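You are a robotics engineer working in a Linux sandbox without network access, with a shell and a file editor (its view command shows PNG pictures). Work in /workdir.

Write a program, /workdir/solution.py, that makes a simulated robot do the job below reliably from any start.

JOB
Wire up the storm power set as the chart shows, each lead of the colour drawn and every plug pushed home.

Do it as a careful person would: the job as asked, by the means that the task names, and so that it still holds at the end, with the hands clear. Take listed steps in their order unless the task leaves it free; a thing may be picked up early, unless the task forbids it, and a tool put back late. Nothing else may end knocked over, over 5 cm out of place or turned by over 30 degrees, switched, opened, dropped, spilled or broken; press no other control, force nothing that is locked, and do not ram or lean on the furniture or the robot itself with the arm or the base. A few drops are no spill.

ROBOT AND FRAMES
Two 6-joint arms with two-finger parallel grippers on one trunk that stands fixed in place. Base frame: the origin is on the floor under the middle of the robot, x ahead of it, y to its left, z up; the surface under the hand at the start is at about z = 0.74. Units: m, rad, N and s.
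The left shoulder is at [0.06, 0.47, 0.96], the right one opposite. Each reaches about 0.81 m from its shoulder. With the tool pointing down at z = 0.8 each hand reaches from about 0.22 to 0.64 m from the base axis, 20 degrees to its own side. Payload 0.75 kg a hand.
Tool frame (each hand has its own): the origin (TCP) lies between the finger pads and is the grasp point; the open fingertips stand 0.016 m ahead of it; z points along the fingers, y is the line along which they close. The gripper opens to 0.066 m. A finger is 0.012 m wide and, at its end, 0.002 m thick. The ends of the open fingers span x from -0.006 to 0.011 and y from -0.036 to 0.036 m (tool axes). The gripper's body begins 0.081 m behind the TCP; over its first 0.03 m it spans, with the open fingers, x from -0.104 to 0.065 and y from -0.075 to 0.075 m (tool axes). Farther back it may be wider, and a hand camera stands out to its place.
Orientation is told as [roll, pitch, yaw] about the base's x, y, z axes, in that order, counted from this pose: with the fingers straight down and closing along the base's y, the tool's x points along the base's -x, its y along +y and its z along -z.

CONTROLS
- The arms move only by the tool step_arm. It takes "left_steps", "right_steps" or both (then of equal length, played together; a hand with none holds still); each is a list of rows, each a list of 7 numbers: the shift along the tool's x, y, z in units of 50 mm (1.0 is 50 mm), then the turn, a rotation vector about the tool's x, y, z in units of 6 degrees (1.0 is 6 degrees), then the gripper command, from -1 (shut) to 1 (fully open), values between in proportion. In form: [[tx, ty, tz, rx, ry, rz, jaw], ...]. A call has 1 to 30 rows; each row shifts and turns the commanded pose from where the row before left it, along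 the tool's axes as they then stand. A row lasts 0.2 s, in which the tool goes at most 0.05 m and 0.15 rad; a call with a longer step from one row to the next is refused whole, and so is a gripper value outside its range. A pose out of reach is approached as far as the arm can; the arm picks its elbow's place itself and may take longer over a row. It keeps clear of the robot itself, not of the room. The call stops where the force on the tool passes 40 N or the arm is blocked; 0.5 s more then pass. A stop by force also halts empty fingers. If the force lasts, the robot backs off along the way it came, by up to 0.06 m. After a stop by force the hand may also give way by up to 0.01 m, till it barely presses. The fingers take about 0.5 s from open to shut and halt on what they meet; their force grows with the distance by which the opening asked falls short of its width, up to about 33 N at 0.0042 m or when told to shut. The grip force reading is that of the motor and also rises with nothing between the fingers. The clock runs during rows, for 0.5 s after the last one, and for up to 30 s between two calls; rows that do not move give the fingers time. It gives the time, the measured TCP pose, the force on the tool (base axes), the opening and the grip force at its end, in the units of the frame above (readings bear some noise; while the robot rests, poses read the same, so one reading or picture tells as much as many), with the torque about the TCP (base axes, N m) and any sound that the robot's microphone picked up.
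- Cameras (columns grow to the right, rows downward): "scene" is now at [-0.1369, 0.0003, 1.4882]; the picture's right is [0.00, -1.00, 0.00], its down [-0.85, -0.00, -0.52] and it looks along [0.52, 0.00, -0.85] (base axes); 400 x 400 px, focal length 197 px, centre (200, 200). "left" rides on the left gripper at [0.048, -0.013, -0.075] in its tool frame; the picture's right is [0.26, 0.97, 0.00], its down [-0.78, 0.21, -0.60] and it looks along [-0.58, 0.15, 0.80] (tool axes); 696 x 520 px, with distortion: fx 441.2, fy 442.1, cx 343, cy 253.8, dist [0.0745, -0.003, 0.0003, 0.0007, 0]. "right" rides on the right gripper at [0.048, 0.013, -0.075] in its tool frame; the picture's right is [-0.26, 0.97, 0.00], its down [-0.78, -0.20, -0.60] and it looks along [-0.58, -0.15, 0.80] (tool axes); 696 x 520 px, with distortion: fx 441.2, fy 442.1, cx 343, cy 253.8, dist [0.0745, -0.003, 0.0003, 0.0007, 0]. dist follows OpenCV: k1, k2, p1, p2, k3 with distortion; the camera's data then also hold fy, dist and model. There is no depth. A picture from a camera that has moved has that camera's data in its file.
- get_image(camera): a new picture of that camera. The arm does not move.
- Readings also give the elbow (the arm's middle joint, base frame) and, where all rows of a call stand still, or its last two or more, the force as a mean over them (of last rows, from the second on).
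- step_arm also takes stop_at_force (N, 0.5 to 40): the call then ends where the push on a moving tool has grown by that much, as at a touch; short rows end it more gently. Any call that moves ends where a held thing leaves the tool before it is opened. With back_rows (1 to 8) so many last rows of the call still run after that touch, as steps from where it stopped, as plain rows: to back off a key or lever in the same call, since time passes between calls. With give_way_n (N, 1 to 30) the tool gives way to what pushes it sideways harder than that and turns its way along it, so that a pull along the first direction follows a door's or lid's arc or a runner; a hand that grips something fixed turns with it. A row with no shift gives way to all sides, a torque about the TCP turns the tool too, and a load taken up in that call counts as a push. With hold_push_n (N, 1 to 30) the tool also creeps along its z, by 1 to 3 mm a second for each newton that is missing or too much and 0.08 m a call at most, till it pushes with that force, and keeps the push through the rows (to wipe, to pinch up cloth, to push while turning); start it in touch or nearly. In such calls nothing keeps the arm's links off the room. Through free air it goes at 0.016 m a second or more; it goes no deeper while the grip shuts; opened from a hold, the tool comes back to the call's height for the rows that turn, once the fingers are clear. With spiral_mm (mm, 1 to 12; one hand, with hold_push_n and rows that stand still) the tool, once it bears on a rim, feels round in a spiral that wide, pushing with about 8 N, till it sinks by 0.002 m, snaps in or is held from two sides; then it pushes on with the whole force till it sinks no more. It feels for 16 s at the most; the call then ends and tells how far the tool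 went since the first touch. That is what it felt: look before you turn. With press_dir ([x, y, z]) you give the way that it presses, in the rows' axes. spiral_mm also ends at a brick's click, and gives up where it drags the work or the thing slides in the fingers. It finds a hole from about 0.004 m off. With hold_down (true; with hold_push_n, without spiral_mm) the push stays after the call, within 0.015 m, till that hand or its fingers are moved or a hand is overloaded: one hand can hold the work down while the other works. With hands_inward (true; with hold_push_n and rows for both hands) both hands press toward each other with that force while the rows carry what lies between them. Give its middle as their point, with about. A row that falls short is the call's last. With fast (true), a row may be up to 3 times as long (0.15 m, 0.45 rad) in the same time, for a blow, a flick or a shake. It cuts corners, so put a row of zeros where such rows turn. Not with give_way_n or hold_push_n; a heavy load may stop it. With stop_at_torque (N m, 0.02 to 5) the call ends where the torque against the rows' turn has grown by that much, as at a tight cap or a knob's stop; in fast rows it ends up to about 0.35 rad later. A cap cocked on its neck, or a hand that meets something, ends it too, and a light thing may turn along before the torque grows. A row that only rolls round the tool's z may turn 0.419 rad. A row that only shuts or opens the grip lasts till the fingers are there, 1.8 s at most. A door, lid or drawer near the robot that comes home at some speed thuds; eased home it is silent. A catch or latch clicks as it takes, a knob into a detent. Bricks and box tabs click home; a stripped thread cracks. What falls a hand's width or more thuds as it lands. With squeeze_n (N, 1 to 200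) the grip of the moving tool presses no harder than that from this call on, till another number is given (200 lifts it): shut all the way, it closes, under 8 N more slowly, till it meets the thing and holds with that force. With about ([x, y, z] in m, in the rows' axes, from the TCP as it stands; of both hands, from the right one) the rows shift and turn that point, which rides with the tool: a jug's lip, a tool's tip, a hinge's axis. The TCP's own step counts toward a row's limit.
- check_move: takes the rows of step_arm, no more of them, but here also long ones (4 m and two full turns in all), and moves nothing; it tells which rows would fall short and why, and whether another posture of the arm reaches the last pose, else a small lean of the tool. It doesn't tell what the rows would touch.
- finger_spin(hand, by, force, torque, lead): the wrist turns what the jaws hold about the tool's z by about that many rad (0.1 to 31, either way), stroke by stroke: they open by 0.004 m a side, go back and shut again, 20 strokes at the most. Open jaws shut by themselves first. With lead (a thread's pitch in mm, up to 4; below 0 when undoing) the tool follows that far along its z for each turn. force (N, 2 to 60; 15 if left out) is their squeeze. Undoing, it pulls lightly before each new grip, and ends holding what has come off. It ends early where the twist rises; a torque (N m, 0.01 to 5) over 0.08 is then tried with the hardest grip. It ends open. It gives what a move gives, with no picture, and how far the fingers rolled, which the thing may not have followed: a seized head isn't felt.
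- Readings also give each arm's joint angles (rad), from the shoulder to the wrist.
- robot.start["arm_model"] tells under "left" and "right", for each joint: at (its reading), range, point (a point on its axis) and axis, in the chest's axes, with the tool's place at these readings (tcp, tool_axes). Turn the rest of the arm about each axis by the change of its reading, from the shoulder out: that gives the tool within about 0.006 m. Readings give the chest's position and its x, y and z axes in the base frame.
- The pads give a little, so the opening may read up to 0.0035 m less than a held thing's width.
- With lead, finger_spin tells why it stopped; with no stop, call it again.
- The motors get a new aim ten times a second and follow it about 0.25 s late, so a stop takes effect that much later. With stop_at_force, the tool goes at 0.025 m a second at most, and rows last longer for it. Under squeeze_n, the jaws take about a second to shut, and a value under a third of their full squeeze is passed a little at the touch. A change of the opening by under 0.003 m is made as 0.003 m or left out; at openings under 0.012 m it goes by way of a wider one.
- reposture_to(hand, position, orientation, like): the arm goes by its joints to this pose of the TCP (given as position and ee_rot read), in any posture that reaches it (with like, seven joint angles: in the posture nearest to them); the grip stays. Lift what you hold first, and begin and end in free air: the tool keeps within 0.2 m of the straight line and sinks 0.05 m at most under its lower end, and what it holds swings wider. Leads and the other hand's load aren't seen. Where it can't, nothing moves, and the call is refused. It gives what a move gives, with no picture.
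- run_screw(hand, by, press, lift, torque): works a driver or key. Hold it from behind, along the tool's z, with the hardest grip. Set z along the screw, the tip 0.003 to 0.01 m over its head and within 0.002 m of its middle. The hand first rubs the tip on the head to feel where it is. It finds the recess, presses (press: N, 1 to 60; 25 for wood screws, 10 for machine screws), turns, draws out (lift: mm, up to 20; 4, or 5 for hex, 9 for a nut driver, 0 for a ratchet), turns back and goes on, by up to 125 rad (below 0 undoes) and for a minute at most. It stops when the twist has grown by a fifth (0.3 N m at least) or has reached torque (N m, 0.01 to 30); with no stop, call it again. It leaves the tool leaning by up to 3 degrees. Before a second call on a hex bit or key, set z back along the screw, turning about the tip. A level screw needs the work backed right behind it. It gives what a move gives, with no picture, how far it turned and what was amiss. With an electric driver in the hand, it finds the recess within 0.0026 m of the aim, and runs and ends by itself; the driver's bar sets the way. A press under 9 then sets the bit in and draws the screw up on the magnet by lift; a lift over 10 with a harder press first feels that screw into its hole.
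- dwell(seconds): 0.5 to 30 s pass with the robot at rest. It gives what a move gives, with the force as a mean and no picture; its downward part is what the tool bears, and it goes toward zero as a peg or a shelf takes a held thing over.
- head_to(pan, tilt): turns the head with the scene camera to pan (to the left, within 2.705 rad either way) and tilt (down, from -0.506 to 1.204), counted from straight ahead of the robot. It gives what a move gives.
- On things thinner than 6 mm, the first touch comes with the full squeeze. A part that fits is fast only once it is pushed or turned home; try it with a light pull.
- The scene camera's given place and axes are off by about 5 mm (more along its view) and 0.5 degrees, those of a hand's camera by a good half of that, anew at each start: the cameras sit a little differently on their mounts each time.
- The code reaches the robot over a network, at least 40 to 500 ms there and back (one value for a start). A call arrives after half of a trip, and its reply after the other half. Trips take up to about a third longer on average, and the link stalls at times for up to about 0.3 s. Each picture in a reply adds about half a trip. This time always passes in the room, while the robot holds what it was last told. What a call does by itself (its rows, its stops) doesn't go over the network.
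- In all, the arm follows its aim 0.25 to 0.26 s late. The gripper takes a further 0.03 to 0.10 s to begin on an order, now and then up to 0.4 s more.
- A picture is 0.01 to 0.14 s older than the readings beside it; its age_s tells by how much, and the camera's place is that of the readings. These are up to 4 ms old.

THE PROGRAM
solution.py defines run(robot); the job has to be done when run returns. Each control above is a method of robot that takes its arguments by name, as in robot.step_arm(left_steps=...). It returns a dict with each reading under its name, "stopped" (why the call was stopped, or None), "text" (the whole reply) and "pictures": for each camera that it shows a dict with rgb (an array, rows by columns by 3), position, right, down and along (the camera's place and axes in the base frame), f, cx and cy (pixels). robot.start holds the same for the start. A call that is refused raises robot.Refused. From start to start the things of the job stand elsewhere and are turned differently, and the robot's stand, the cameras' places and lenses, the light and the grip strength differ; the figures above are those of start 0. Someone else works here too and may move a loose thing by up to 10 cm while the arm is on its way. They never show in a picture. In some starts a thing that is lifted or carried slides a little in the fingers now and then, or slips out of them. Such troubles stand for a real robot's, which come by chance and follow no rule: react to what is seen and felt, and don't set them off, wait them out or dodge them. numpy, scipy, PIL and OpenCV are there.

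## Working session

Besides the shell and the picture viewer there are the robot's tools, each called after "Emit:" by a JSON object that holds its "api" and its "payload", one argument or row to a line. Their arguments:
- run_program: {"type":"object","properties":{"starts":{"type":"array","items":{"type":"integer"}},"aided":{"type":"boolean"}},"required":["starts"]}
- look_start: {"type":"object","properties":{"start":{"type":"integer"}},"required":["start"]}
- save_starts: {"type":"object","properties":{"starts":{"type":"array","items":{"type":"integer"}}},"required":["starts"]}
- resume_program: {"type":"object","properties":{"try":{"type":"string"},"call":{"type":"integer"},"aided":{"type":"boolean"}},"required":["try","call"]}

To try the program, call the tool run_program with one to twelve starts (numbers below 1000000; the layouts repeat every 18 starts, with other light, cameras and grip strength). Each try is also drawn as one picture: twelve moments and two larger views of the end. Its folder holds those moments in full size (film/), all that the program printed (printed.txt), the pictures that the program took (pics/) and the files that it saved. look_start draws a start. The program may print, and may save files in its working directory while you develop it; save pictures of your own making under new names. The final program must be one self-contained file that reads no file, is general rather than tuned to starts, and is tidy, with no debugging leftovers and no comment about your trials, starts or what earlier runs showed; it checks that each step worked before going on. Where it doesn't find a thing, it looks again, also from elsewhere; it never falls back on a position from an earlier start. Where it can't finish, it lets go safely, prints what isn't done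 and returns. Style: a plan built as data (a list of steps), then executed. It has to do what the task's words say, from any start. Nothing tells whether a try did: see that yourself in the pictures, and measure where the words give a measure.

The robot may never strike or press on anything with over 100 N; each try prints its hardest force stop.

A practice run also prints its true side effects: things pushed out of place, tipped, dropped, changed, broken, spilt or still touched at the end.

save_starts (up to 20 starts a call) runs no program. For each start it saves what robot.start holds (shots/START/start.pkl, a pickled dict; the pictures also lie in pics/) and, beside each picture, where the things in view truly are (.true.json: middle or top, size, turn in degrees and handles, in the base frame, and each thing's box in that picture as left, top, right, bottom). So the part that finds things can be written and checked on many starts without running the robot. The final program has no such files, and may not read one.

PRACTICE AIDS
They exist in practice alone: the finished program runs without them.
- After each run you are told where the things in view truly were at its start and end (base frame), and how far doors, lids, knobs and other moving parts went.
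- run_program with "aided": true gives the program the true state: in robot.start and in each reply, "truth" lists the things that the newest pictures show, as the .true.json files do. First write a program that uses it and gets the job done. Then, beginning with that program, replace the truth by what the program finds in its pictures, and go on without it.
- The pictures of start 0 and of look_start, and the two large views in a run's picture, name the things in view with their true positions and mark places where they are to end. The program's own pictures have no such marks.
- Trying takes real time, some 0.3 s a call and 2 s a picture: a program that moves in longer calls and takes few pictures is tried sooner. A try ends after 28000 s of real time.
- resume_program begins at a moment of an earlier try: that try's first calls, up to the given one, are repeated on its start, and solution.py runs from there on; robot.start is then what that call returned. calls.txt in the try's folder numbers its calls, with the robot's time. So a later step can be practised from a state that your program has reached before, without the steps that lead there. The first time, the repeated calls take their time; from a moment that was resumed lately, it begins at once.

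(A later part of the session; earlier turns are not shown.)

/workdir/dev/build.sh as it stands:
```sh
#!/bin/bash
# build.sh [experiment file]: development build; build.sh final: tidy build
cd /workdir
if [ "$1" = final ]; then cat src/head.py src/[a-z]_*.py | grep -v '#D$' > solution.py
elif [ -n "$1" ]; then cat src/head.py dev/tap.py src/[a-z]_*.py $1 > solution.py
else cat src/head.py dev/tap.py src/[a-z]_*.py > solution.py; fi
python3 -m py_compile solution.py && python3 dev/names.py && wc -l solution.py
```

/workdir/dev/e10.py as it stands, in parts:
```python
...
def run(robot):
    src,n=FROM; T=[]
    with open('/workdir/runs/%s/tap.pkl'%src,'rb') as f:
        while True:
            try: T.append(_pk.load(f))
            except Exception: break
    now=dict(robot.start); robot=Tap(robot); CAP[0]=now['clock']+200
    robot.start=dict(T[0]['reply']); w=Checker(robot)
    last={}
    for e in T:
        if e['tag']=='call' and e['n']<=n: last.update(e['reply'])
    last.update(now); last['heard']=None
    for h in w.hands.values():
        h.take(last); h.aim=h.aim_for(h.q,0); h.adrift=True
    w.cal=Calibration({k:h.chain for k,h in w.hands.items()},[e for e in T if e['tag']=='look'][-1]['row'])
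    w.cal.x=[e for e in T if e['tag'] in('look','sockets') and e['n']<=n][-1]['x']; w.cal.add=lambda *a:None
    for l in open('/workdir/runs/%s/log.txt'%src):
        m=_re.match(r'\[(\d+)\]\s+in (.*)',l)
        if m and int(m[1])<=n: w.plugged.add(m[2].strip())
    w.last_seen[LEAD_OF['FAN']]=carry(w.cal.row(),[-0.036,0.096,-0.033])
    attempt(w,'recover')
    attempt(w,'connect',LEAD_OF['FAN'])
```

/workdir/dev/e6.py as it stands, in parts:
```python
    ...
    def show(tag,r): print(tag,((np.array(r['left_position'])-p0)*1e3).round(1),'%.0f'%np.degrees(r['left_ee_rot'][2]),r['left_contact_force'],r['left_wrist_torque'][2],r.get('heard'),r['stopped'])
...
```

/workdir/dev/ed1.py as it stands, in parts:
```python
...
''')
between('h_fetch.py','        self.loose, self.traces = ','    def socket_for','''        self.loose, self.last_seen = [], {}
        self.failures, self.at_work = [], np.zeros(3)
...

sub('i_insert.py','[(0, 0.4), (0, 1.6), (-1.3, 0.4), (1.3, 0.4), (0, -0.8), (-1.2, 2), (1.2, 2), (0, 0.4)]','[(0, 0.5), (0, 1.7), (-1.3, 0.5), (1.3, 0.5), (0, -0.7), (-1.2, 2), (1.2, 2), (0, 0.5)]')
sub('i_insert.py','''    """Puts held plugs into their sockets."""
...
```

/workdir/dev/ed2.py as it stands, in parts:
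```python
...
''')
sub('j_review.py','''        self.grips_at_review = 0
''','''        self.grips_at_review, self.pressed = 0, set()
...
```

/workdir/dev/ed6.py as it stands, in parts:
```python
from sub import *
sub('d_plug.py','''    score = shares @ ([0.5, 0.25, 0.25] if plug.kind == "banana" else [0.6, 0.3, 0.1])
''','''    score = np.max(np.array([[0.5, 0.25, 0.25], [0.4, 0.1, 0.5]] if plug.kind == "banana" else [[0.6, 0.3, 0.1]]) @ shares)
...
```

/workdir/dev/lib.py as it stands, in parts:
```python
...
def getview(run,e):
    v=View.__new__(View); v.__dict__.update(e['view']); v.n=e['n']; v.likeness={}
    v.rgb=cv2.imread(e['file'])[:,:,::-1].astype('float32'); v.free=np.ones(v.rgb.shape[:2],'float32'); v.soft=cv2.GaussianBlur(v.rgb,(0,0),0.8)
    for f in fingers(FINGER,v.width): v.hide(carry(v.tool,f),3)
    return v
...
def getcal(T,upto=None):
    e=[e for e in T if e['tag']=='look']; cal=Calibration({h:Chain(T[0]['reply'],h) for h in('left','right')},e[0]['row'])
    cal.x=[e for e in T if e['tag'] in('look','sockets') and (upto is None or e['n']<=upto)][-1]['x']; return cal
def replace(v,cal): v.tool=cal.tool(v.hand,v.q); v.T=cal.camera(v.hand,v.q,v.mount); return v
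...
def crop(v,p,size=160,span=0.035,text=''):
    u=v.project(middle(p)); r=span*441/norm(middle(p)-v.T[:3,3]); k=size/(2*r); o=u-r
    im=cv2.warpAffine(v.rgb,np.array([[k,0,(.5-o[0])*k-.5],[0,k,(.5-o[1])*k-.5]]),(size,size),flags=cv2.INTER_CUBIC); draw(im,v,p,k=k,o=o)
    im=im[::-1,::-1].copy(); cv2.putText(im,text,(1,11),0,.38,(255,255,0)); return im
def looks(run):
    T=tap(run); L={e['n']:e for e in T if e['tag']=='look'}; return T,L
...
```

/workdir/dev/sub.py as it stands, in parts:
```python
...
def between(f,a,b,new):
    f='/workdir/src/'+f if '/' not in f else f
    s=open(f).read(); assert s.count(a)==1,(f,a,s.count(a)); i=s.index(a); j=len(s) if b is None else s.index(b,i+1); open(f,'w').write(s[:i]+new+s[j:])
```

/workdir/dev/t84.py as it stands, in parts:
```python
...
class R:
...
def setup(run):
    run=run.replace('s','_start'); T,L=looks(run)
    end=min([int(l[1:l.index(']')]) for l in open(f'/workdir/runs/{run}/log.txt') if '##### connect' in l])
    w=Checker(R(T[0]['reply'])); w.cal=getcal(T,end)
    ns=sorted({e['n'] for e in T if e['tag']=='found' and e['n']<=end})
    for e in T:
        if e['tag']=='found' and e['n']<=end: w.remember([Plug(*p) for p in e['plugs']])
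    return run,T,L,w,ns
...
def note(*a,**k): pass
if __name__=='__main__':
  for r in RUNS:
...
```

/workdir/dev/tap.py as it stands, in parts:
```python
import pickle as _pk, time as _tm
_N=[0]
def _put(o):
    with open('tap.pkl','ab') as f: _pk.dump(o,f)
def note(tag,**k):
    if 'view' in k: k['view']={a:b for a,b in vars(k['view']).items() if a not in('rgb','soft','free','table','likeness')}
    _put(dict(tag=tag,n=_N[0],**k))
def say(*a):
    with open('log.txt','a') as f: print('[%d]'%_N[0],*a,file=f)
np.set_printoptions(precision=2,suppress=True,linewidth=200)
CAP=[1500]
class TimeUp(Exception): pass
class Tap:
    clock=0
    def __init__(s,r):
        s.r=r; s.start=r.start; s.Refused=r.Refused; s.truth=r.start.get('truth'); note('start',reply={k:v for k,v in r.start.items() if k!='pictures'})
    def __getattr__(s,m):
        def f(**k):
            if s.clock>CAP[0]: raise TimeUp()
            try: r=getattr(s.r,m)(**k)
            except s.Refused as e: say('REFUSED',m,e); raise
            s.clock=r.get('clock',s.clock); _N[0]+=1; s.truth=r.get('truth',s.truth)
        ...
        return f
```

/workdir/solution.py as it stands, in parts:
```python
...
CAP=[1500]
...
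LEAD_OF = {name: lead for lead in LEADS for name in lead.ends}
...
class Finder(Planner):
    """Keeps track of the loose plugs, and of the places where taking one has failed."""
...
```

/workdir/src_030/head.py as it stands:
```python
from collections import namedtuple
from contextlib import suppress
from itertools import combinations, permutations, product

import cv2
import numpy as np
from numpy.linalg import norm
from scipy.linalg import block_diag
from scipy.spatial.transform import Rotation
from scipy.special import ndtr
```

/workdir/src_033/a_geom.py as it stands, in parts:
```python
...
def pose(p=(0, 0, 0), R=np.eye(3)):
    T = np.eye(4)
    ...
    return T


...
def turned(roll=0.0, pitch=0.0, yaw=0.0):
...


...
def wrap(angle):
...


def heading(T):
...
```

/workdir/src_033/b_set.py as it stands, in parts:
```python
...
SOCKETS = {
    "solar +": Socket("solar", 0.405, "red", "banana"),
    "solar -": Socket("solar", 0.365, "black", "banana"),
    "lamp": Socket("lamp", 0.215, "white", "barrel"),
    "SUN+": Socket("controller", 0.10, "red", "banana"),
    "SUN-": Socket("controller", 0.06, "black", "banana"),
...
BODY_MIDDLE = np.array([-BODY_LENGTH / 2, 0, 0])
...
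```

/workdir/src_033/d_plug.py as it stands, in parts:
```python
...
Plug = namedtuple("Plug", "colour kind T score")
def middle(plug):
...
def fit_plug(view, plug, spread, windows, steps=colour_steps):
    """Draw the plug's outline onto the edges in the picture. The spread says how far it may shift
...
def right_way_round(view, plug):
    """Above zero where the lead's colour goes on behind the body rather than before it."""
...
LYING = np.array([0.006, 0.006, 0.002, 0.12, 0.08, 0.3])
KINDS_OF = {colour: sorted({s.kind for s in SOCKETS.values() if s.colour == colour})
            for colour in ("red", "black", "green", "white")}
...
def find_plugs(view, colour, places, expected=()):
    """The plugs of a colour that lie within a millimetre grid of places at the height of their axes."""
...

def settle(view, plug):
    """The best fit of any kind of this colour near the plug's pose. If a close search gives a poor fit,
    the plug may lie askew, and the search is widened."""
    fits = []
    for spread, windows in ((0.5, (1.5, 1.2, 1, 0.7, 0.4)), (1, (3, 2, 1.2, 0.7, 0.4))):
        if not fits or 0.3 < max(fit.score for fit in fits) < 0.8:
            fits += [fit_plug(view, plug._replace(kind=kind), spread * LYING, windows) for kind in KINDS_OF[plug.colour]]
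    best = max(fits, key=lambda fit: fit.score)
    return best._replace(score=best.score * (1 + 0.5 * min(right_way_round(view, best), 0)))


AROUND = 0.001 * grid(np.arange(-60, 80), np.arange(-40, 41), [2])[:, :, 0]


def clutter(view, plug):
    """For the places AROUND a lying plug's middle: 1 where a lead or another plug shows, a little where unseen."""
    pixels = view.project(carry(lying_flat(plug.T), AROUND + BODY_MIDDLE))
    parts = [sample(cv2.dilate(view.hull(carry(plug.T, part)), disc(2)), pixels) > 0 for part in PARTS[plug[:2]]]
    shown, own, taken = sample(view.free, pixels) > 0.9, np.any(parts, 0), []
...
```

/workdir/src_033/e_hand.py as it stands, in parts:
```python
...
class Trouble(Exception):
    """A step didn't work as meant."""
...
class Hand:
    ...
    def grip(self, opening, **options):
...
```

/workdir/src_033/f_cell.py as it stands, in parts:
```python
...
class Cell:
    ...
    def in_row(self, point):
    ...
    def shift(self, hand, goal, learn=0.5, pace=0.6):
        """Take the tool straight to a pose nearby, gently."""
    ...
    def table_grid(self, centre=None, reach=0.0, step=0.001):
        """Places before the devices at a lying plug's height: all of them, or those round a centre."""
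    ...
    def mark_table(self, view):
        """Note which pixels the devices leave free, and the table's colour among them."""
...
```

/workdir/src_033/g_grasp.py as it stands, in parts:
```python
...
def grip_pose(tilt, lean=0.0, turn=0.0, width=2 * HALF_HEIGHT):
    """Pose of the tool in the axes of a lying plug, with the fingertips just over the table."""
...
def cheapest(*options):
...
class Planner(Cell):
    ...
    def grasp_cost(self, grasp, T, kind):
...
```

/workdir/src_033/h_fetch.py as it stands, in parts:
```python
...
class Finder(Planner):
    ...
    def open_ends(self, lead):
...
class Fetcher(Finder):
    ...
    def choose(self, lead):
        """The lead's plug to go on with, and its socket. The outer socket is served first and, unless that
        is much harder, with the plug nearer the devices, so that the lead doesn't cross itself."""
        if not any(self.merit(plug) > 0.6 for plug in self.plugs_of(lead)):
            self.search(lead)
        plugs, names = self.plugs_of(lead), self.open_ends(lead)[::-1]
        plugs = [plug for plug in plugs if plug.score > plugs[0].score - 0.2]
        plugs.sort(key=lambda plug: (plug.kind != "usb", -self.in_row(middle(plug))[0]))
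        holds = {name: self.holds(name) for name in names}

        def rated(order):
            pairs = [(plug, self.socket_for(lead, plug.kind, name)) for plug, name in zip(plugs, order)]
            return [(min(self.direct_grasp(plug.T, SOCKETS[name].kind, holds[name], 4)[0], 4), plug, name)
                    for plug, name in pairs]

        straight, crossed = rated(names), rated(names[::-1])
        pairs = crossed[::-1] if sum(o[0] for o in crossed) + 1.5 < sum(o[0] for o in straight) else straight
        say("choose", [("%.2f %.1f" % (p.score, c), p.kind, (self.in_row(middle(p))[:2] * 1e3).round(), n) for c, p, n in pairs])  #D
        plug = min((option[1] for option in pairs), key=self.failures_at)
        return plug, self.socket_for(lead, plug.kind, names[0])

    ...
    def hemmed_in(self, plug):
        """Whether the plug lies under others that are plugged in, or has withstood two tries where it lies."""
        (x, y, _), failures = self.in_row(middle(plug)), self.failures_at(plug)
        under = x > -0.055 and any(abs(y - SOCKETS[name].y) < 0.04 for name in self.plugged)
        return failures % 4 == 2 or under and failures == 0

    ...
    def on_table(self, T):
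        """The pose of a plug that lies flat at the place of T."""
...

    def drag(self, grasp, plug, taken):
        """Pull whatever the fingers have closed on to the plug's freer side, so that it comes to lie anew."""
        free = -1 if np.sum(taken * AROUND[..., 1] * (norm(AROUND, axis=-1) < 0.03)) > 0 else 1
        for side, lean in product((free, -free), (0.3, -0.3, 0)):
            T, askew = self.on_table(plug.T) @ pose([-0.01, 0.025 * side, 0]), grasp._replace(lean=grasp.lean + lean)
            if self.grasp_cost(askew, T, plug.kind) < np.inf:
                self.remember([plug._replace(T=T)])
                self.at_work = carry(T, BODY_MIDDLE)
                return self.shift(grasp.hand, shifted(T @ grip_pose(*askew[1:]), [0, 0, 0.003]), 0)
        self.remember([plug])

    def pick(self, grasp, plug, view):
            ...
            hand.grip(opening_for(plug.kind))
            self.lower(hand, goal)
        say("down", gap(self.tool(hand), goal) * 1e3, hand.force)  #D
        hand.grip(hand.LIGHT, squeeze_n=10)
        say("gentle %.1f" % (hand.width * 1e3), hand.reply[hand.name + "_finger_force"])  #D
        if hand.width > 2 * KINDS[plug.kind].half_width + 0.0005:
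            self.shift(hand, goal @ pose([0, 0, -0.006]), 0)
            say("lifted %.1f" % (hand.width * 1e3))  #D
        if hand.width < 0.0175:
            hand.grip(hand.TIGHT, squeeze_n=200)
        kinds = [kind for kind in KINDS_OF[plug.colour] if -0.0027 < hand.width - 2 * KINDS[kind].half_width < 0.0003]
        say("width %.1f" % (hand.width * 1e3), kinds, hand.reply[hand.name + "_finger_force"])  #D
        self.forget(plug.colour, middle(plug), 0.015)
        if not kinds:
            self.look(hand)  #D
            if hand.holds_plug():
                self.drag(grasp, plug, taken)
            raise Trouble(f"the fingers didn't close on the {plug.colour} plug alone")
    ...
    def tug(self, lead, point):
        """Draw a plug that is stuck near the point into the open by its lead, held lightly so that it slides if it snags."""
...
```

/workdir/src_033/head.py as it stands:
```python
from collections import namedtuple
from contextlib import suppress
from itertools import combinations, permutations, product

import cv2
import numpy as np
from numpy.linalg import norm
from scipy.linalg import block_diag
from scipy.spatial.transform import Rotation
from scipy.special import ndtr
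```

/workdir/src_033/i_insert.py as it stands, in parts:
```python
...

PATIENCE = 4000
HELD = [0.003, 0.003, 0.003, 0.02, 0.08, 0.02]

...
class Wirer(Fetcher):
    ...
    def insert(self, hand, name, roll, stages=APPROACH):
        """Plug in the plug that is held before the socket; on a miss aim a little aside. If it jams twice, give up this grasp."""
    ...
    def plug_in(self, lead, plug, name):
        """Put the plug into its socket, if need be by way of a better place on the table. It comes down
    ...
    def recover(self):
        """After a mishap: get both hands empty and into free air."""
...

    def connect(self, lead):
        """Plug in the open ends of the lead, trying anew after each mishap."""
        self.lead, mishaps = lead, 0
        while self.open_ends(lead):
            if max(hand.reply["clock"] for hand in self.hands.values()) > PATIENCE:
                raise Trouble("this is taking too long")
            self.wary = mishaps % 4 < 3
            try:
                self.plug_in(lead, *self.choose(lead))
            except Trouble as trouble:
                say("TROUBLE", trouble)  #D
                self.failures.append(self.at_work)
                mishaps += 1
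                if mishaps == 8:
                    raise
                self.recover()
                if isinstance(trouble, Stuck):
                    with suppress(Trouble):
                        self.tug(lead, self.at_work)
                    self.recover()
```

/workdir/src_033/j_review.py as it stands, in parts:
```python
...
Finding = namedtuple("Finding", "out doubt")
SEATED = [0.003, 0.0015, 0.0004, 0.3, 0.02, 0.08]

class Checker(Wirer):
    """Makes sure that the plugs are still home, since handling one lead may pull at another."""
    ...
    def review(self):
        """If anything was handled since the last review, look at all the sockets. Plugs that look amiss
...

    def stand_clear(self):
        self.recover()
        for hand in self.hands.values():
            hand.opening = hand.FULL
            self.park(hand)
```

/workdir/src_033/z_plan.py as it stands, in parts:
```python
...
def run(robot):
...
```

```bash
cd /workdir; python3 - <<'E'
import sys; sys.path.insert(0,'dev'); from sub import *
between('d_plug.py','def settle(view, plug):','AROUND =','''def settle(view, plug):
    """The best fit of any kind of this colour near the plug's pose. If a close search gives a poor fit,
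    the search is widened, and then the plug is taken to lie on an edge, on its nose, or both."""
    def tried(lift=0.0, roll=0.0, dip=0.0, spread=1.0, windows=(3, 2, 1.2, 0.7, 0.4)):
        T = plug.T @ pose(BODY_MIDDLE + [0, 0, lift], turned(roll, dip)) @ pose(-BODY_MIDDLE)
        fits = [fit_plug(view, Plug(plug.colour, kind, T, 0), spread * LYING, windows) for kind in KINDS_OF[plug.colour]]
        return [fit._replace(score=fit.score * (0.9 if lift else 1)) for fit in fits]

    fits = tried(spread=0.5, windows=(1.5, 1.2, 1, 0.7, 0.4))
    if 0.3 < max(fit.score for fit in fits) < 0.8:
        fits += tried()
    if 0.4 < max(fit.score for fit in fits) < 0.72:
        fits += tried(0.002, np.pi / 4) + tried(0.004, 0, 0.3) + tried(0.005, np.pi / 4, 0.3)
    best = max(fits, key=lambda fit: fit.score)
    return best._replace(score=best.score * (1 + 0.5 * min(right_way_round(view, best), 0)))


''')
sub('h_fetch.py','plugs.sort(key=lambda plug: (plug.kind != "usb", -self.in_row(middle(plug))[0]))','plugs.sort(key=lambda plug: -self.in_row(middle(plug))[0])')
sub('h_fetch.py','under = x > -0.055 and any(abs(y - SOCKETS[name].y) < 0.04 for name in self.plugged)','under = x > -0.042 and any(abs(y - SOCKETS[name].y) < 0.025 for name in self.plugged)')
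sub('h_fetch.py','''    def drag(self, grasp, plug, taken):''','''    def square_up(self, grasp, plug):
        """Close anew on a plug that lies on an edge, leaning so that the fingers meet its faces. Gives the grasp."""
        hand, options = grasp.hand, [grasp._replace(lean=grasp.lean + lean) for lean in (0.5, -0.5)]
        cost, askew = cheapest(*((self.grasp_cost(option, plug.T, plug.kind), option) for option in options))
        if cost == np.inf:
            return grasp
        hand.grip(0.023)
        self.shift(hand, self.on_table(plug.T) @ grip_pose(*askew[1:]), 0)
        hand.grip(hand.LIGHT, squeeze_n=10)
        say("squared %.1f" % (hand.width * 1e3), askew.lean)  #D
        return askew

    def drag(self, grasp, plug, taken):''')
sub('h_fetch.py','''        if hand.width < 0.0175:
''','''        if 0.016 < hand.width < 0.019:
            grasp = self.square_up(grasp, plug)
            goal = self.on_table(plug.T) @ grip_pose(*grasp[1:])
        if hand.width < 0.0175:
''')
# connect moves to the checker
s=open('src/i_insert.py').read(); i=s.index('    def connect(self, lead):'); open('src/i_insert.py','w').write(s[:i].rstrip('\n')+'\n\n\n')
sub('i_insert.py','PATIENCE = 4000\n','')
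sub('j_review.py','SEATED = [','PATIENCE = 4000\nSEATED = [')
sub('j_review.py','''    def stand_clear(self):''','''    def connect(self, lead):
        """Plug in the open ends of the lead, trying anew after each mishap. A pop calls for a review first."""
        mishaps = 0
        while self.open_ends(lead):
            if max(hand.reply["clock"] for hand in self.hands.values()) > PATIENCE:
                raise Trouble("this is taking too long")
            try:
                if any(hand.pops for hand in self.hands.values()):
                    self.review()
                    continue
                self.lead, self.wary = lead, mishaps % 4 < 3
                self.plug_in(lead, *self.choose(lead))
            except Trouble as trouble:
                say("TROUBLE", trouble)  #D
                self.failures.append(self.at_work)
                mishaps += 1
                if mishaps == 8:
                    raise
                self.recover()
                if isinstance(trouble, Stuck):
                    with suppress(Trouble):
                        self.tug(lead, self.at_work)
                    self.recover()

    def stand_clear(self):''')
E
sed -n '/^def turned/,/^$/p' src/a_geom.py; sed -n '/def review/,/def connect/p' src/j_review.py
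```

```text
def turned(roll=0.0, pitch=0.0, yaw=0.0):
    return rot([0, 0, yaw]) @ rot([0, pitch, 0]) @ rot([roll, 0, 0])

    def review(self):
        """If anything was handled since the last review, look at all the sockets. Plugs that look amiss
        are pressed again; so are the others, until each pop that was heard is accounted for."""
        hands = self.hands.values()
        if self.grips_at_review == sum(hand.grips for hand in hands):
            return
        findings = self.inspect()
        self.grips_at_review, pops = sum(hand.grips for hand in hands), sum(hand.pops for hand in hands)
        for hand in hands:
            hand.pops = 0
        for name in [name for name, finding in findings.items() if finding is None]:
            say("  EMPTY", name)  #D
            pops -= name in self.plugged
            self.plugged.discard(name)
            self.last_seen[LEAD_OF[name]] = self.seats.pop(name).socket[:3, 3]
        for name in sorted(self.seats, key=lambda name: -findings[name].doubt):
            amiss = name not in self.plugged or findings[name].doubt > 1 and name not in self.pressed
            if amiss or pops > 0:
                try:
                    pops -= self.press_again(name, findings[name].out, amiss)
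                except Trouble:
                    say("TROUBLE", __import__("sys").exc_info()[1])  #D
                    self.recover()

    def connect(self, lead):
```

```bash
cd /workdir; python3 - <<'E'
import sys; sys.path.insert(0,'dev'); from sub import *
between('j_review.py','    def connect(self, lead):','    def stand_clear','''    def connect(self, lead):
        """Plug in the open ends of the lead, trying anew after each mishap. A pop calls for a review at once."""
        mishaps = 0
        while self.open_ends(lead):
            if max(hand.reply["clock"] for hand in self.hands.values()) > PATIENCE:
                raise Trouble("this is taking too long")
            self.lead, self.wary = lead, mishaps % 4 < 3
            try:
                self.plug_in(lead, *self.choose(lead))
            except Trouble as trouble:
                say("TROUBLE", trouble)  #D
                self.failures.append(self.at_work)
                mishaps += 1
                if mishaps == 8:
                    raise
                self.recover()
                if isinstance(trouble, Stuck):
                    with suppress(Trouble):
                        self.tug(lead, self.at_work)
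                    self.recover()
            if any(hand.pops for hand in self.hands.values()):
                self.review()

''')
E
cd dev; cat > t87.py <<'E'
# re-run find_plugs on recorded looks: detections that are new or lost, against the truth
from t84 import *
import multiprocessing as mp
def job(run):
    T,L=looks(run); w=Checker(R(T[0]['reply'])); out=[]; ims=[]; tot=0; cpu=0
    lines=open(f'/workdir/runs/{run}/log.txt').read().split('\n'); import re
    ins=[(int(m[1]),m[2].strip()) for m in (re.match(r'\[(\d+)\]\s+in (.*)',l) for l in lines) if m]
    last=None
    for e in T:
        if e['tag']!='found' or e['n'] not in L or e['n']<70 and 'wanted' not in e and e['n']%3: continue
        n=e['n']; w.cal=getcal(T,n); w.plugged={b for a,b in ins if a<=n}
        if last!=n: v=replace(getview(run,L[n]),w.cal); w.mark_table(v); last=n
        t=time.process_time()
        if 'wanted' in e: want=Plug(*e['wanted']); f=find_plugs(v,e['colour'],w.table_grid(middle(want),0.1),[want])
        else: f=find_plugs(v,e['colour'],w.table_grid())
        cpu+=time.process_time()-t; old=[Plug(*p) for p in e['plugs']]; tot+=1
        for p in f:
            same=[o for o in old if norm(middle(o)-middle(p))<0.012]
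            if not same or abs(wrap(heading(same[0].T)-heading(p.T)))>0.5 or same[0].kind!=p.kind:
                ims.append(crop(v,p,150,text='%s %d %.2f %s'%(run[-3:],n,p.score,'%.2f'%same[0].score if same else 'new')))
    print(run,tot,len(ims),'cpu %.2f'%(cpu/tot),flush=True); return ims
if __name__=='__main__':
    runs=[os.path.basename(d) for d in sorted(glob.glob('/workdir/runs/033_start*'))]
    ims=sum(mp.Pool(2).map(job,runs,1),[]); show(ims[:80],10)
E
rm -f ../v/a.png; time python3 t87.py
```

```text
033_start146 23 0 cpu 1.53
033_start147 33 0 cpu 1.54
033_start144 104 6 cpu 1.27
033_start148 40 1 cpu 2.14
033_start150 29 0 cpu 2.57
033_start149 57 2 cpu 2.80
033_start151 25 1 cpu 1.95
033_start154 30 0 cpu 2.40
033_start152 51 0 cpu 2.23
033_start157 32 1 cpu 2.06
033_start156 50 5 cpu 2.62
033_start160 31 0 cpu 1.91
real	9m25.005s
user	17m18.925s
sys	0m17.537s
```

View /workdir/v/a.png

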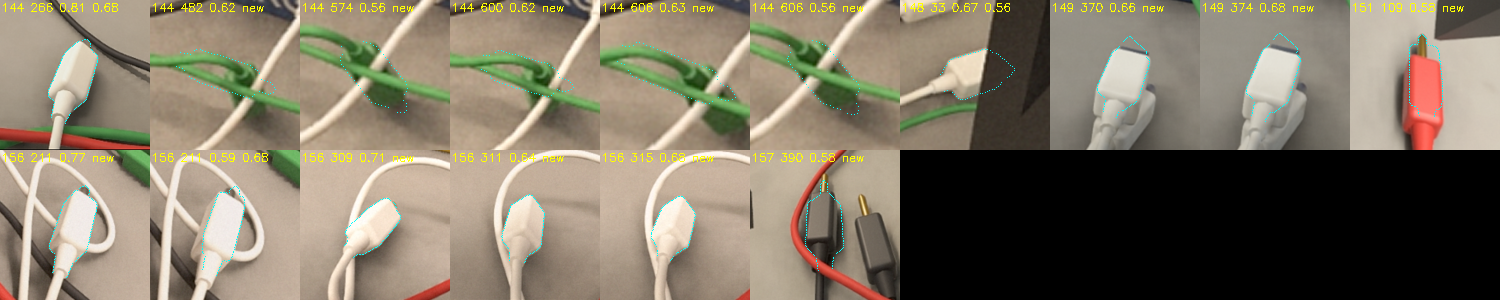

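```bash
cd /workdir; cat > dev/e11.py <<'E'
import os as _os
_order=Finder.lead_order
def _hack(self):
    o=list(_order(self))
    if int(_os.getcwd().split('start')[-1]) in (162,198):
        g=LEAD_OF['FAN']; o.remove(g); o.insert(0,g)
    return o
Finder.lead_order=_hack
CAP[0]=1300
E
dev/build.sh dev/e11.py; tail -12 solution.py
```

```text
1965 solution.py
    missing = [name for name in SOCKETS if name not in worker.plugged]
    print(f"Not done: no plug is home in {', '.join(missing)}." if missing else "All twelve plugs are home.")
    say("END", missing, max(h.reply["clock"] for h in worker.hands.values()))  #D
import os as _os
_order=Finder.lead_order
def _hack(self):
    o=list(_order(self))
    if int(_os.getcwd().split('start')[-1]) in (162,198):
        g=LEAD_OF['FAN']; o.remove(g); o.insert(0,g)
    return o
Finder.lead_order=_hack
CAP[0]=1300
```

Emit:
{"api": "run_program", "payload": {
  "starts": [162,180,198,216,153,175,159,174,166,167,155,158],
  "aided": true
}}

```text
start 162: the program ran to its end; ended at 1301 s after 606 calls; force stops 0; side effects: none; picture: runs/034_start162/film.png
truly, at the start (base frame, m): red lead middle [0.294, 0.379, 0.742]; red plug middle [0.364, 0.257, 0.746], turned -160.0 degrees; red plug middle [0.319, 0.241, 0.746], turned -160.0 degrees; green lead middle [0.433, -0.106, 0.746]; green plug middle [0.434, 0.009, 0.746], turned -13.0 degrees; green plug middle [0.481, -0.002, 0.746], turned -13.0 degrees; black lead middle [0.476, 0.289, 0.742]; black plug middle [0.473, 0.145, 0.746], turned 159.0 degrees; black plug middle [0.428, 0.163, 0.746], turned 159.0 degrees; red lead middle [0.52, -0.404, 0.742]; red plug middle [0.479, -0.285, 0.746], turned 30.0 degrees; red plug middle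 [0.521, -0.26, 0.746], turned 30.0 degrees; white lead middle [0.4, -0.034, 0.742]; white plug middle [0.463, -0.133, 0.746], turned -159.0 degrees; white plug middle [0.418, -0.15, 0.746], turned -160.0 degrees; black lead middle [0.352, -0.366, 0.742]
truly, at the end (base frame, m): red lead middle [0.424, 0.257, 0.76]; red plug middle [0.534, 0.1, 0.78], turned -90.0 degrees; green lead middle [0.428, -0.116, 0.763]; green plug middle [0.531, -0.02, 0.78], turned -90.0 degrees; black lead middle [0.458, 0.252, 0.763]; black plug middle [0.534, 0.06, 0.78], turned -90.0 degrees; red lead middle [0.52, -0.404, 0.742]; white lead middle [0.441, 0.135, 0.77]; white plug middle [0.389, 0.05, 0.748], turned -80.0 degrees; black lead middle [0.352, -0.366, 0.742]
Step connect failed: 
Step connect failed: 
Step connect failed: 
Step review failed: 
Step connect failed: 
Step connect failed: 
Step connect failed: 
Step review failed: 
Step connect failed: 
Step connect failed: 
Step connect failed: 
Step review failed: 
Step connect failed: 
Step connect failed: 
Step connect failed: 
Step review failed: 
Step connect failed: 
Step connect failed: 
Step connect failed: 
Step review failed: 
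Step stand_clear failed: 
Not done: no plug is home in LAMP, BAT+, BAT-, battery +, battery -.

start 180: the program ran to its end; ended at 1018 s after 532 calls; force stops 0; side effects: none; picture: runs/034_start180/film.png
truly, at the start (base frame, m): red lead middle [0.294, 0.379, 0.742]; red plug middle [0.364, 0.258, 0.746], turned -160.0 degrees; red plug middle [0.319, 0.241, 0.746], turned -160.0 degrees; green lead middle [0.433, -0.106, 0.746]; green plug middle [0.434, 0.009, 0.746], turned -13.0 degrees; green plug middle [0.481, -0.001, 0.746], turned -13.0 degrees; black lead middle [0.476, 0.289, 0.742]; black plug middle [0.473, 0.145, 0.746], turned 159.0 degrees; black plug middle [0.428, 0.163, 0.746], turned 159.0 degrees; red lead middle [0.52, -0.404, 0.742]; red plug middle [0.521, -0.26, 0.746], turned 30.0 degrees; white lead middle [0.4, -0.034, 0.742]; white plug middle [0.463, -0.133, 0.746], turned -159.0 degrees; white plug middle [0.418, -0.15, 0.746], turned -159.0 degrees; black lead middle [0.352, -0.366, 0.742]; black plug middle [0.303, -0.234, 0.746], turned 11.0 degrees
truly, at the end (base frame, m): red lead middle [0.425, 0.259, 0.757]; red plug middle [0.533, 0.405, 0.78], turned -90.0 degrees; green lead middle [0.427, -0.109, 0.76]; black lead middle [0.453, 0.252, 0.761]; black plug middle [0.533, 0.365, 0.78], turned -90.0 degrees; red lead middle [0.426, -0.223, 0.754]; white lead middle [0.432, 0.112, 0.764]; black lead middle [0.427, -0.253, 0.759]
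All twelve plugs are home.

start 198: the program ran to its end; ended at 1301 s after 516 calls; force stops 0; side effects: st lead red2 a is still touched; picture: runs/034_start198/film.png
truly, at the start (base frame, m): red lead middle [0.294, 0.379, 0.742]; red plug middle [0.364, 0.257, 0.746], turned -160.0 degrees; red plug middle [0.319, 0.241, 0.746], turned -160.0 degrees; green lead middle [0.433, -0.106, 0.746]; green plug middle [0.434, 0.009, 0.746], turned -13.0 degrees; green plug middle [0.481, -0.002, 0.746], turned -13.0 degrees; black lead middle [0.476, 0.289, 0.742]; black plug middle [0.473, 0.145, 0.746], turned 159.0 degrees; black plug middle [0.428, 0.163, 0.746], turned 159.0 degrees; red lead middle [0.52, -0.404, 0.742]; red plug middle [0.479, -0.285, 0.746], turned 30.0 degrees; red plug middle [0.521, -0.26, 0.746], turned 30.0 degrees; white lead middle [0.4, -0.034, 0.742]; white plug middle [0.463, -0.133, 0.746], turned -159.0 degrees; white plug middle [0.418, -0.15, 0.746], turned -160.0 degrees; black lead middle [0.352, -0.366, 0.742]
truly, at the end (base frame, m): red lead middle [0.424, 0.259, 0.759]; red plug middle [0.533, 0.405, 0.78], turned -90.0 degrees; red plug middle [0.534, 0.1, 0.78], turned -90.0 degrees; green lead middle [0.441, -0.076, 0.762]; black lead middle [0.451, 0.25, 0.761]; black plug middle [0.533, 0.365, 0.78], turned -90.0 degrees; black plug middle [0.534, 0.06, 0.78], turned -91.0 degrees; red lead middle [0.4, -0.422, 0.752]; red plug middle [0.518, -0.366, 0.775], turned -90.0 degrees; white lead middle [0.441, 0.1, 0.76]; white plug middle [0.379, -0.003, 0.75], turned -83.0 degrees; black lead middle [0.352, -0.366, 0.742]; black plug middle [0.303, -0.234, 0.746], turned 11.0 degrees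; black plug middle [0.35, -0.225, 0.746], turned 11.0 degrees
Step connect failed: the white plug is hemmed in
Step connect failed: 
Step connect failed: 
Step review failed: 
Step connect failed: 
Step connect failed: 
Step connect failed: 
Step review failed: 
Step connect failed: 
Step connect failed: 
Step connect failed: 
Step review failed: 
Step connect failed: 
Step connect failed: 
Step connect failed: 
Step review failed: 
Step connect failed: 
Step connect failed: 
Step connect failed: 
Step review failed: 
Step stand_clear failed: 
Not done: no plug is home in LAMP, BAT+, BAT-, battery +, battery -.

start 216: the program ran to its end; ended at 913 s after 499 calls; force stops 0; side effects: none; picture: runs/034_start216/film.png
truly, at the start (base frame, m): red lead middle [0.294, 0.379, 0.742]; red plug middle [0.364, 0.258, 0.746], turned -160.0 degrees; red plug middle [0.319, 0.241, 0.746], turned -160.0 degrees; green lead middle [0.433, -0.106, 0.746]; green plug middle [0.434, 0.009, 0.746], turned -13.0 degrees; green plug middle [0.481, -0.001, 0.746], turned -13.0 degrees; black lead middle [0.476, 0.289, 0.742]; black plug middle [0.473, 0.145, 0.746], turned 159.0 degrees; black plug middle [0.428, 0.163, 0.746], turned 159.0 degrees; red lead middle [0.52, -0.404, 0.742]; red plug middle [0.479, -0.284, 0.746], turned 30.0 degrees; red plug middle [0.521, -0.26, 0.746], turned 30.0 degrees; white lead middle [0.4, -0.034, 0.742]; white plug middle [0.463, -0.133, 0.746], turned -159.0 degrees; white plug middle [0.418, -0.15, 0.746], turned -159.0 degrees; black lead middle [0.352, -0.366, 0.742]
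truly, at the end (base frame, m): red lead middle [0.425, 0.259, 0.757]; red plug middle [0.534, 0.405, 0.78], turned -90.0 degrees; green lead middle [0.428, -0.109, 0.76]; black lead middle [0.461, 0.254, 0.761]; black plug middle [0.534, 0.365, 0.78], turned -90.0 degrees; red lead middle [0.437, -0.242, 0.759]; white lead middle [0.432, 0.115, 0.764]; black lead middle [0.421, -0.255, 0.76]
All twelve plugs are home.

start 153: the program ran to its end; ended at 916 s after 469 calls; force stops 0; side effects: none; picture: runs/034_start153/film.png
truly, at the start (base frame, m): red lead middle [0.316, 0.347, 0.742]; red plug middle [0.361, 0.215, 0.746], turned -171.0 degrees; red plug middle [0.313, 0.207, 0.746], turned -171.0 degrees; green lead middle [0.334, -0.123, 0.755]; green plug middle [0.291, -0.02, 0.746], turned -10.0 degrees; green plug middle [0.338, -0.028, 0.746], turned -10.0 degrees; black lead middle [0.487, 0.382, 0.742]; black plug middle [0.48, 0.239, 0.746], turned 156.0 degrees; red lead middle [0.511, -0.393, 0.742]; red plug middle [0.473, -0.258, 0.746], turned 6.0 degrees; red plug middle [0.52, -0.253, 0.746], turned 6.0 degrees; white lead middle [0.504, -0.023, 0.742]; white plug middle [0.502, -0.14, 0.746], turned 168.0 degrees; white plug middle [0.455, -0.129, 0.746], turned 168.0 degrees; black lead middle [0.315, -0.323, 0.742]; black plug middle [0.315, -0.182, 0.746], turned -10.0 degrees
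truly, at the end (base frame, m): red lead middle [0.424, 0.254, 0.758]; red plug middle [0.534, 0.405, 0.78], turned -90.0 degrees; green lead middle [0.435, -0.135, 0.77]; black lead middle [0.438, 0.246, 0.759]; black plug middle [0.534, 0.365, 0.78], turned -90.0 degrees; red lead middle [0.423, -0.219, 0.759]; white lead middle [0.47, 0.117, 0.77]; black lead middle [0.447, -0.253, 0.758]
All twelve plugs are home.

start 175: the program ran to its end; ended at 839 s after 444 calls; force stops 0; side effects: none; picture: runs/034_start175/film.png
truly, at the start (base frame, m): red lead middle [0.244, 0.241, 0.742]; green lead middle [0.301, -0.234, 0.742]; black lead middle [0.469, 0.162, 0.742]; black plug middle [0.463, 0.019, 0.746], turned 144.0 degrees; black plug middle [0.424, 0.048, 0.746], turned 144.0 degrees; red lead middle [0.4, -0.469, 0.742]; red plug middle [0.424, -0.331, 0.746], turned 0.0 degrees; white lead middle [0.444, -0.108, 0.742]; white plug middle [0.465, -0.224, 0.746], turned 178.0 degrees; white plug middle [0.417, -0.222, 0.746], turned 178.0 degrees; black lead middle [0.312, -0.49, 0.742]; wiring chart middle [0.763, -0.202, 0.918], turned -103.0 degrees
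truly, at the end (base frame, m): red lead middle [0.374, 0.152, 0.758]; red plug middle [0.484, 0.305, 0.78], turned -90.0 degrees; green lead middle [0.391, -0.231, 0.77]; black lead middle [0.38, 0.124, 0.758]; black plug middle [0.484, 0.265, 0.78], turned -90.0 degrees; red lead middle [0.397, -0.35, 0.758]; red plug middle [0.484, -0.465, 0.78], turned -90.0 degrees; white lead middle [0.448, 0.028, 0.767]; black lead middle [0.373, -0.355, 0.757]; black plug middle [0.484, -0.505, 0.78], turned -90.0 degrees
All twelve plugs are home.

start 159: the program ran to its end; ended at 835 s after 482 calls; force stops 0; side effects: none; picture: runs/034_start159/film.png
truly, at the start (base frame, m): red lead middle [0.339, 0.24, 0.742]; red plug middle [0.353, 0.102, 0.746], turned 180.0 degrees; red plug middle [0.305, 0.103, 0.746], turned 175.0 degrees; green lead middle [0.347, -0.225, 0.742]; green plug middle [0.314, -0.142, 0.746], turned 27.0 degrees; green plug middle [0.357, -0.12, 0.746], turned 27.0 degrees; black lead middle [0.405, 0.246, 0.744]; black plug middle [0.494, 0.137, 0.746], turned -153.0 degrees; black plug middle [0.452, 0.114, 0.746], turned -155.0 degrees; red lead middle [0.516, -0.424, 0.742]; red plug middle [0.463, -0.312, 0.746], turned 38.0 degrees; red plug middle [0.5, -0.282, 0.746], turned 38.0 degrees; white lead middle [0.508, -0.085, 0.742]; white plug middle [0.509, -0.203, 0.746], turned 165.0 degrees; white plug middle [0.463, -0.191, 0.746], turned 165.0 degrees; black lead middle [0.343, -0.433, 0.742]
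truly, at the end (base frame, m): red lead middle [0.424, 0.154, 0.758]; red plug middle [0.534, 0.305, 0.78], turned -90.0 degrees; black lead middle [0.434, 0.141, 0.759]; black plug middle [0.534, 0.265, 0.78], turned -90.0 degrees; red lead middle [0.469, -0.32, 0.762]; red plug middle [0.533, -0.465, 0.78], turned -90.0 degrees; black lead middle [0.422, -0.353, 0.759]; black plug middle [0.534, -0.505, 0.78], turned -90.0 degrees
All twelve plugs are home.

start 174: the program ran to its end; ended at 1263 s after 633 calls; force stops 0; side effects: none; picture: runs/034_start174/film.png
truly, at the start (base frame, m): red lead middle [0.288, 0.216, 0.742]; red plug middle [0.343, 0.087, 0.746], turned -167.0 degrees; green lead middle [0.365, -0.155, 0.742]; green plug middle [0.358, -0.038, 0.746], turned 15.0 degrees; black lead middle [0.367, 0.248, 0.742]; black plug middle [0.461, 0.144, 0.746], turned -147.0 degrees; black plug middle [0.421, 0.119, 0.746], turned -147.0 degrees; red lead middle [0.435, -0.474, 0.742]; red plug middle [0.409, -0.336, 0.746], turned 1.0 degrees; white lead middle [0.436, -0.106, 0.742]; white plug middle [0.482, -0.214, 0.746], turned -169.0 degrees; white plug middle [0.435, -0.223, 0.746], turned -169.0 degrees; black lead middle [0.306, -0.394, 0.742]; black plug middle [0.291, -0.255, 0.746], turned -4.0 degrees; black plug middle [0.339, -0.258, 0.746], turned -4.0 degrees
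truly, at the end (base frame, m): red lead middle [0.425, 0.153, 0.756]; red plug middle [0.533, 0.305, 0.78], turned -90.0 degrees; green lead middle [0.428, -0.225, 0.768]; black lead middle [0.424, 0.111, 0.755]; black plug middle [0.533, 0.265, 0.78], turned -90.0 degrees; red lead middle [0.424, -0.314, 0.757]; red plug middle [0.533, -0.465, 0.78], turned -90.0 degrees; white lead middle [0.474, -0.004, 0.767]; black lead middle [0.423, -0.353, 0.758]; black plug middle [0.534, -0.505, 0.78], turned -90.0 degrees
All twelve plugs are home.

start 166: the program ran to its end; ended at 926 s after 464 calls; force stops 0; side effects: none; picture: runs/034_start166/film.png
truly, at the start (base frame, m): red lead middle [0.31, 0.305, 0.742]; red plug middle [0.336, 0.167, 0.746], turned -179.0 degrees; red plug middle [0.288, 0.167, 0.746], turned -179.0 degrees; green lead middle [0.367, -0.073, 0.742]; green plug middle [0.334, 0.039, 0.746], turned 5.0 degrees; green plug middle [0.382, 0.043, 0.746], turned 5.0 degrees; black lead middle [0.485, 0.255, 0.742]; black plug middle [0.497, 0.116, 0.746], turned 175.0 degrees; black plug middle [0.449, 0.12, 0.746], turned 175.0 degrees; red lead middle [0.438, -0.387, 0.742]; red plug middle [0.405, -0.251, 0.746], turned 4.0 degrees; red plug middle [0.453, -0.248, 0.746], turned 4.0 degrees; white lead middle [0.429, -0.01, 0.742]; white plug middle [0.459, -0.121, 0.746], turned -173.0 degrees; white plug middle [0.411, -0.127, 0.746], turned -173.0 degrees; black lead middle [0.309, -0.407, 0.742]
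truly, at the end (base frame, m): red lead middle [0.424, 0.203, 0.757]; red plug middle [0.534, 0.355, 0.78], turned -90.0 degrees; green lead middle [0.427, -0.167, 0.76]; black lead middle [0.434, 0.165, 0.759]; black plug middle [0.534, 0.315, 0.78], turned -90.0 degrees; red lead middle [0.446, -0.299, 0.759]; white lead middle [0.455, 0.075, 0.767]; black lead middle [0.423, -0.303, 0.759]; black plug middle [0.534, -0.455, 0.78], turned -90.0 degrees
All twelve plugs are home.

start 167: the program ran to its end; ended at 777 s after 423 calls; force stops 0; side effects: none; picture: runs/034_start167/film.png
truly, at the start (base frame, m): red lead middle [0.241, 0.261, 0.742]; green lead middle [0.309, -0.08, 0.742]; black lead middle [0.387, 0.335, 0.742]; black plug middle [0.457, 0.214, 0.746], turned -160.0 degrees; black plug middle [0.412, 0.197, 0.746], turned -160.0 degrees; red lead middle [0.451, -0.356, 0.743]; red plug middle [0.41, -0.227, 0.746], turned 13.0 degrees; red plug middle [0.457, -0.216, 0.746], turned 13.0 degrees; white lead middle [0.449, 0.095, 0.742]; white plug middle [0.43, -0.023, 0.746], turned 154.0 degrees; white plug middle [0.387, -0.002, 0.746], turned 154.0 degrees; black lead middle [0.4, -0.331, 0.742]; black plug middle [0.298, -0.234, 0.746], turned 36.0 degrees; black plug middle [0.337, -0.205, 0.746], turned 36.0 degrees; wiring chart middle [0.77, -0.07, 0.918], turned -90.0 degrees
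truly, at the end (base frame, m): red lead middle [0.373, 0.202, 0.759]; red plug middle [0.484, 0.355, 0.78], turned -90.0 degrees; green lead middle [0.377, -0.173, 0.761]; black lead middle [0.374, 0.162, 0.757]; black plug middle [0.484, 0.315, 0.78], turned -90.0 degrees; red lead middle [0.42, -0.281, 0.759]; white lead middle [0.389, 0.069, 0.766]; black lead middle [0.429, -0.315, 0.762]
All twelve plugs are home.

start 155: the program ran to its end; ended at 919 s after 451 calls; force stops 0; side effects: none; picture: runs/034_start155/film.png
truly, at the start (base frame, m): red lead middle [0.268, 0.325, 0.74]; green lead middle [0.307, -0.137, 0.742]; green plug middle [0.358, -0.031, 0.746], turned -14.0 degrees; black lead middle [0.468, 0.363, 0.742]; black plug middle [0.45, 0.221, 0.746], turned 153.0 degrees; black plug middle [0.407, 0.243, 0.746], turned 153.0 degrees; red lead middle [0.478, -0.36, 0.742]; red plug middle [0.4, -0.244, 0.746], turned 24.0 degrees; red plug middle [0.443, -0.224, 0.746], turned 24.0 degrees; white lead middle [0.412, 0.01, 0.742]; white plug middle [0.497, -0.07, 0.746], turned -145.0 degrees; white plug middle [0.458, -0.098, 0.746], turned -145.0 degrees; black lead middle [0.338, -0.367, 0.742]; black plug middle [0.305, -0.231, 0.746], turned 4.0 degrees; black plug middle [0.353, -0.228, 0.746], turned 4.0 degrees; wiring chart middle [0.776, -0.1, 0.918], turned -88.0 degrees
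truly, at the end (base frame, m): red lead middle [0.448, 0.254, 0.758]; red plug middle [0.534, 0.405, 0.78], turned -90.0 degrees; green lead middle [0.428, -0.122, 0.761]; black lead middle [0.421, 0.215, 0.758]; black plug middle [0.534, 0.365, 0.78], turned -90.0 degrees; red lead middle [0.45, -0.252, 0.762]; white lead middle [0.427, 0.117, 0.761]; black lead middle [0.423, -0.26, 0.76]
All twelve plugs are home.

start 158: the program ran to its end; ended at 915 s after 439 calls; force stops 0; side effects: none; picture: runs/034_start158/film.png
truly, at the start (base frame, m): red lead middle [0.324, 0.218, 0.742]; red plug middle [0.352, 0.08, 0.746], turned -178.0 degrees; red plug middle [0.304, 0.079, 0.746], turned -178.0 degrees; green lead middle [0.307, -0.151, 0.742]; green plug middle [0.295, -0.034, 0.746], turned -6.0 degrees; black lead middle [0.492, 0.182, 0.742]; black plug middle [0.498, 0.038, 0.746], turned 162.0 degrees; black plug middle [0.453, 0.053, 0.746], turned 162.0 degrees; red lead middle [0.43, -0.395, 0.742]; red plug middle [0.394, -0.259, 0.746], turned 5.0 degrees; red plug middle [0.442, -0.255, 0.746], turned 5.0 degrees; white lead middle [0.414, -0.01, 0.742]; white plug middle [0.486, -0.103, 0.746], turned -154.0 degrees; white plug middle [0.442, -0.124, 0.746], turned -154.0 degrees; black lead middle [0.307, -0.447, 0.742]; black plug middle [0.282, -0.309, 0.746], turned 0.0 degrees
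truly, at the end (base frame, m): red lead middle [0.424, 0.152, 0.757]; red plug middle [0.533, 0.305, 0.78], turned -90.0 degrees; green lead middle [0.428, -0.218, 0.759]; black lead middle [0.467, 0.124, 0.759]; black plug middle [0.534, 0.265, 0.78], turned -90.0 degrees; red lead middle [0.432, -0.321, 0.76]; red plug middle [0.534, -0.465, 0.78], turned -90.0 degrees; white lead middle [0.428, 0.018, 0.761]; black lead middle [0.423, -0.353, 0.759]; black plug middle [0.534, -0.505, 0.78], turned -90.0 degrees
All twelve plugs are home.
```

```bash
cd /workdir; python3 dev/sm.py 034 | cut -c1-260
```

```text
== 153 
  SUN-@132 [solar -] [SUN-]
  SUN+@255 [solar +] [SUN+]
  LAMP@351 lay [lamp] gone224 s1 [LAMP]
  BAT+@540 [battery +] [BAT+]
  BAT-@654 gone325 [battery -] s1 [BAT-]
  FAN@776 [fan] [FAN]
  REVIEW@912 
  END [] 915.7
== 155 
  SUN-@122 [solar -] gone72 s1 [SUN-]
  SUN+@262 nogrip119 [solar +] [SUN+]
  LAMP@416 miss208 [lamp] [LAMP]
  BAT+@541 [battery +] [BAT+]
  FAN@655 [fan] [FAN]
  BAT-@763 [battery -] [BAT-]
  REVIEW@914 
  END [] 918.6
== 158 
  SUN-@123 [solar -] gone75 s1 [SUN-]
  SUN+@267 [solar +] [SUN+]
  LAMP@376 lay [lamp] [LAMP]
  BAT+@543 [battery +] [BAT+]
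  FAN@654 [fan] [FAN]
  BAT-@766 [battery -] [BAT-]
  REVIEW@909 
  END [] 914.5
== 159 
  SUN-@98 [solar -] [SUN-]
  SUN+@204 [solar +] [SUN+]
  LAMP@300 lay [lamp] gone228 s1 [LAMP]
  BAT+@467 lay [battery +] gone312 [BAT+]
  BAT-@613 [battery -] [BAT-]
  FAN@707 [fan] [FAN]
  REVIEW@830 
  END [] 834.9
== 162 
  FAN@120 [fan] [FAN]
  SUN-@233 [solar -] gone135 s1 [SUN-]
  SUN+@356 [solar +] [SUN+]
  LAMP@456 lay nogrip265 lay nogrip298 [lamp] gone334 s2 lay lay lay lay NOGRASP412 lay lay lay lay NOGRASP484 lay lay lay lay NOGRASP561 lay gone581 s1 lay
  REVIEW@1300 
  END ['LAMP', 'BAT+', 'BAT-', 'battery +', 'battery -'] 1300.5
== 166 
  SUN-@120 [solar -] gone74 s1 [SUN-]
  SUN+@254 [solar +] [SUN+]
  LAMP@353 lay [lamp] gone223 s1 [LAMP]
  BAT+@531 [battery +] gone286 s1 [BAT+]
  FAN@649 [fan] gone351 s1 [FAN]
  BAT-@777 [battery -] [BAT-]
  REVIEW@921 
  END [] 926.0
== 167 
  BAT+@113 [battery +] [BAT+]
  BAT-@218 [battery -] [BAT-]
  FAN@319 [fan] [FAN]
  LAMP@422 [lamp] [LAMP]
  SUN-@533 [solar -] gone316 s1 [SUN-]
  SUN+@642 [solar +] [SUN+]
  REVIEW@773 
  END [] 776.6
== 174 
  SUN-@114 [solar -] [SUN-]
  SUN+@222 [solar +] [SUN+]
  LAMP@320 lay [lamp] gone220 s2 lay gone247 s1 nogrip265 s1 lay nogrip302 nogrip316 HEMMED318 TUG324 POP335 EMPTY lamp s1 [lamp] s3 miss416 [LAMP]
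  BAT+@903 [battery +] gone463 s1 [BAT+]
  BAT-@1013 [battery -] [BAT-]
  FAN@1117 [fan] [FAN]
  REVIEW@1258 
  END [] 1263.0
== 175 
  SUN-@120 lay [solar -] [SUN-]
  SUN+@276 [solar +] [SUN+]
  LAMP@373 [lamp] [LAMP]
  BAT+@485 [battery +] gone275 s1 [BAT+]
  FAN@593 [fan] [FAN]
  BAT-@696 [battery -] [BAT-]
  REVIEW@835 
  END [] 839.4
== 180 
  SUN-@121 [solar -] gone74 s1 [SUN-]
  SUN+@245 [solar +] [SUN+]
  LAMP@337 lay [lamp] gone227 s2 [LAMP]
  BAT+@524 lay [battery +] [BAT+]
  FAN@680 miss371 SHIFTED376 lay gone386 [fan] s4 [FAN]
  BAT-@869 [battery -] [BAT-]
  REVIEW@1013 
  END [] 1017.6
== 198 
  FAN@127 miss61 [fan] [FAN]
  SUN-@269 [solar -] [SUN-]
  SUN+@398 [solar +] [SUN+]
  LAMP@514 lay lay nogrip287 [lamp] nogrip336 s1 lay STOP374 s1 STOP390 gone396 s6 nogrip428 s6 nogrip463 HEMMED465 HEMMED465
  BAT+@1185 SHIFTED486 lay
  REVIEW@1300 
  END ['LAMP', 'BAT+', 'BAT-', 'battery +', 'battery -'] 1300.5
== 216 
  SUN-@124 [solar -] [SUN-]
  SUN+@232 [solar +] [SUN+]
  LAMP@322 lay [lamp] gone226 s2 [LAMP]
  BAT+@498 lay [battery +] [BAT+]
  FAN@650 [fan] gone388 s2 [FAN]
  BAT-@776 [battery -] [BAT-]
  REVIEW@909 
  END [] 912.9
```

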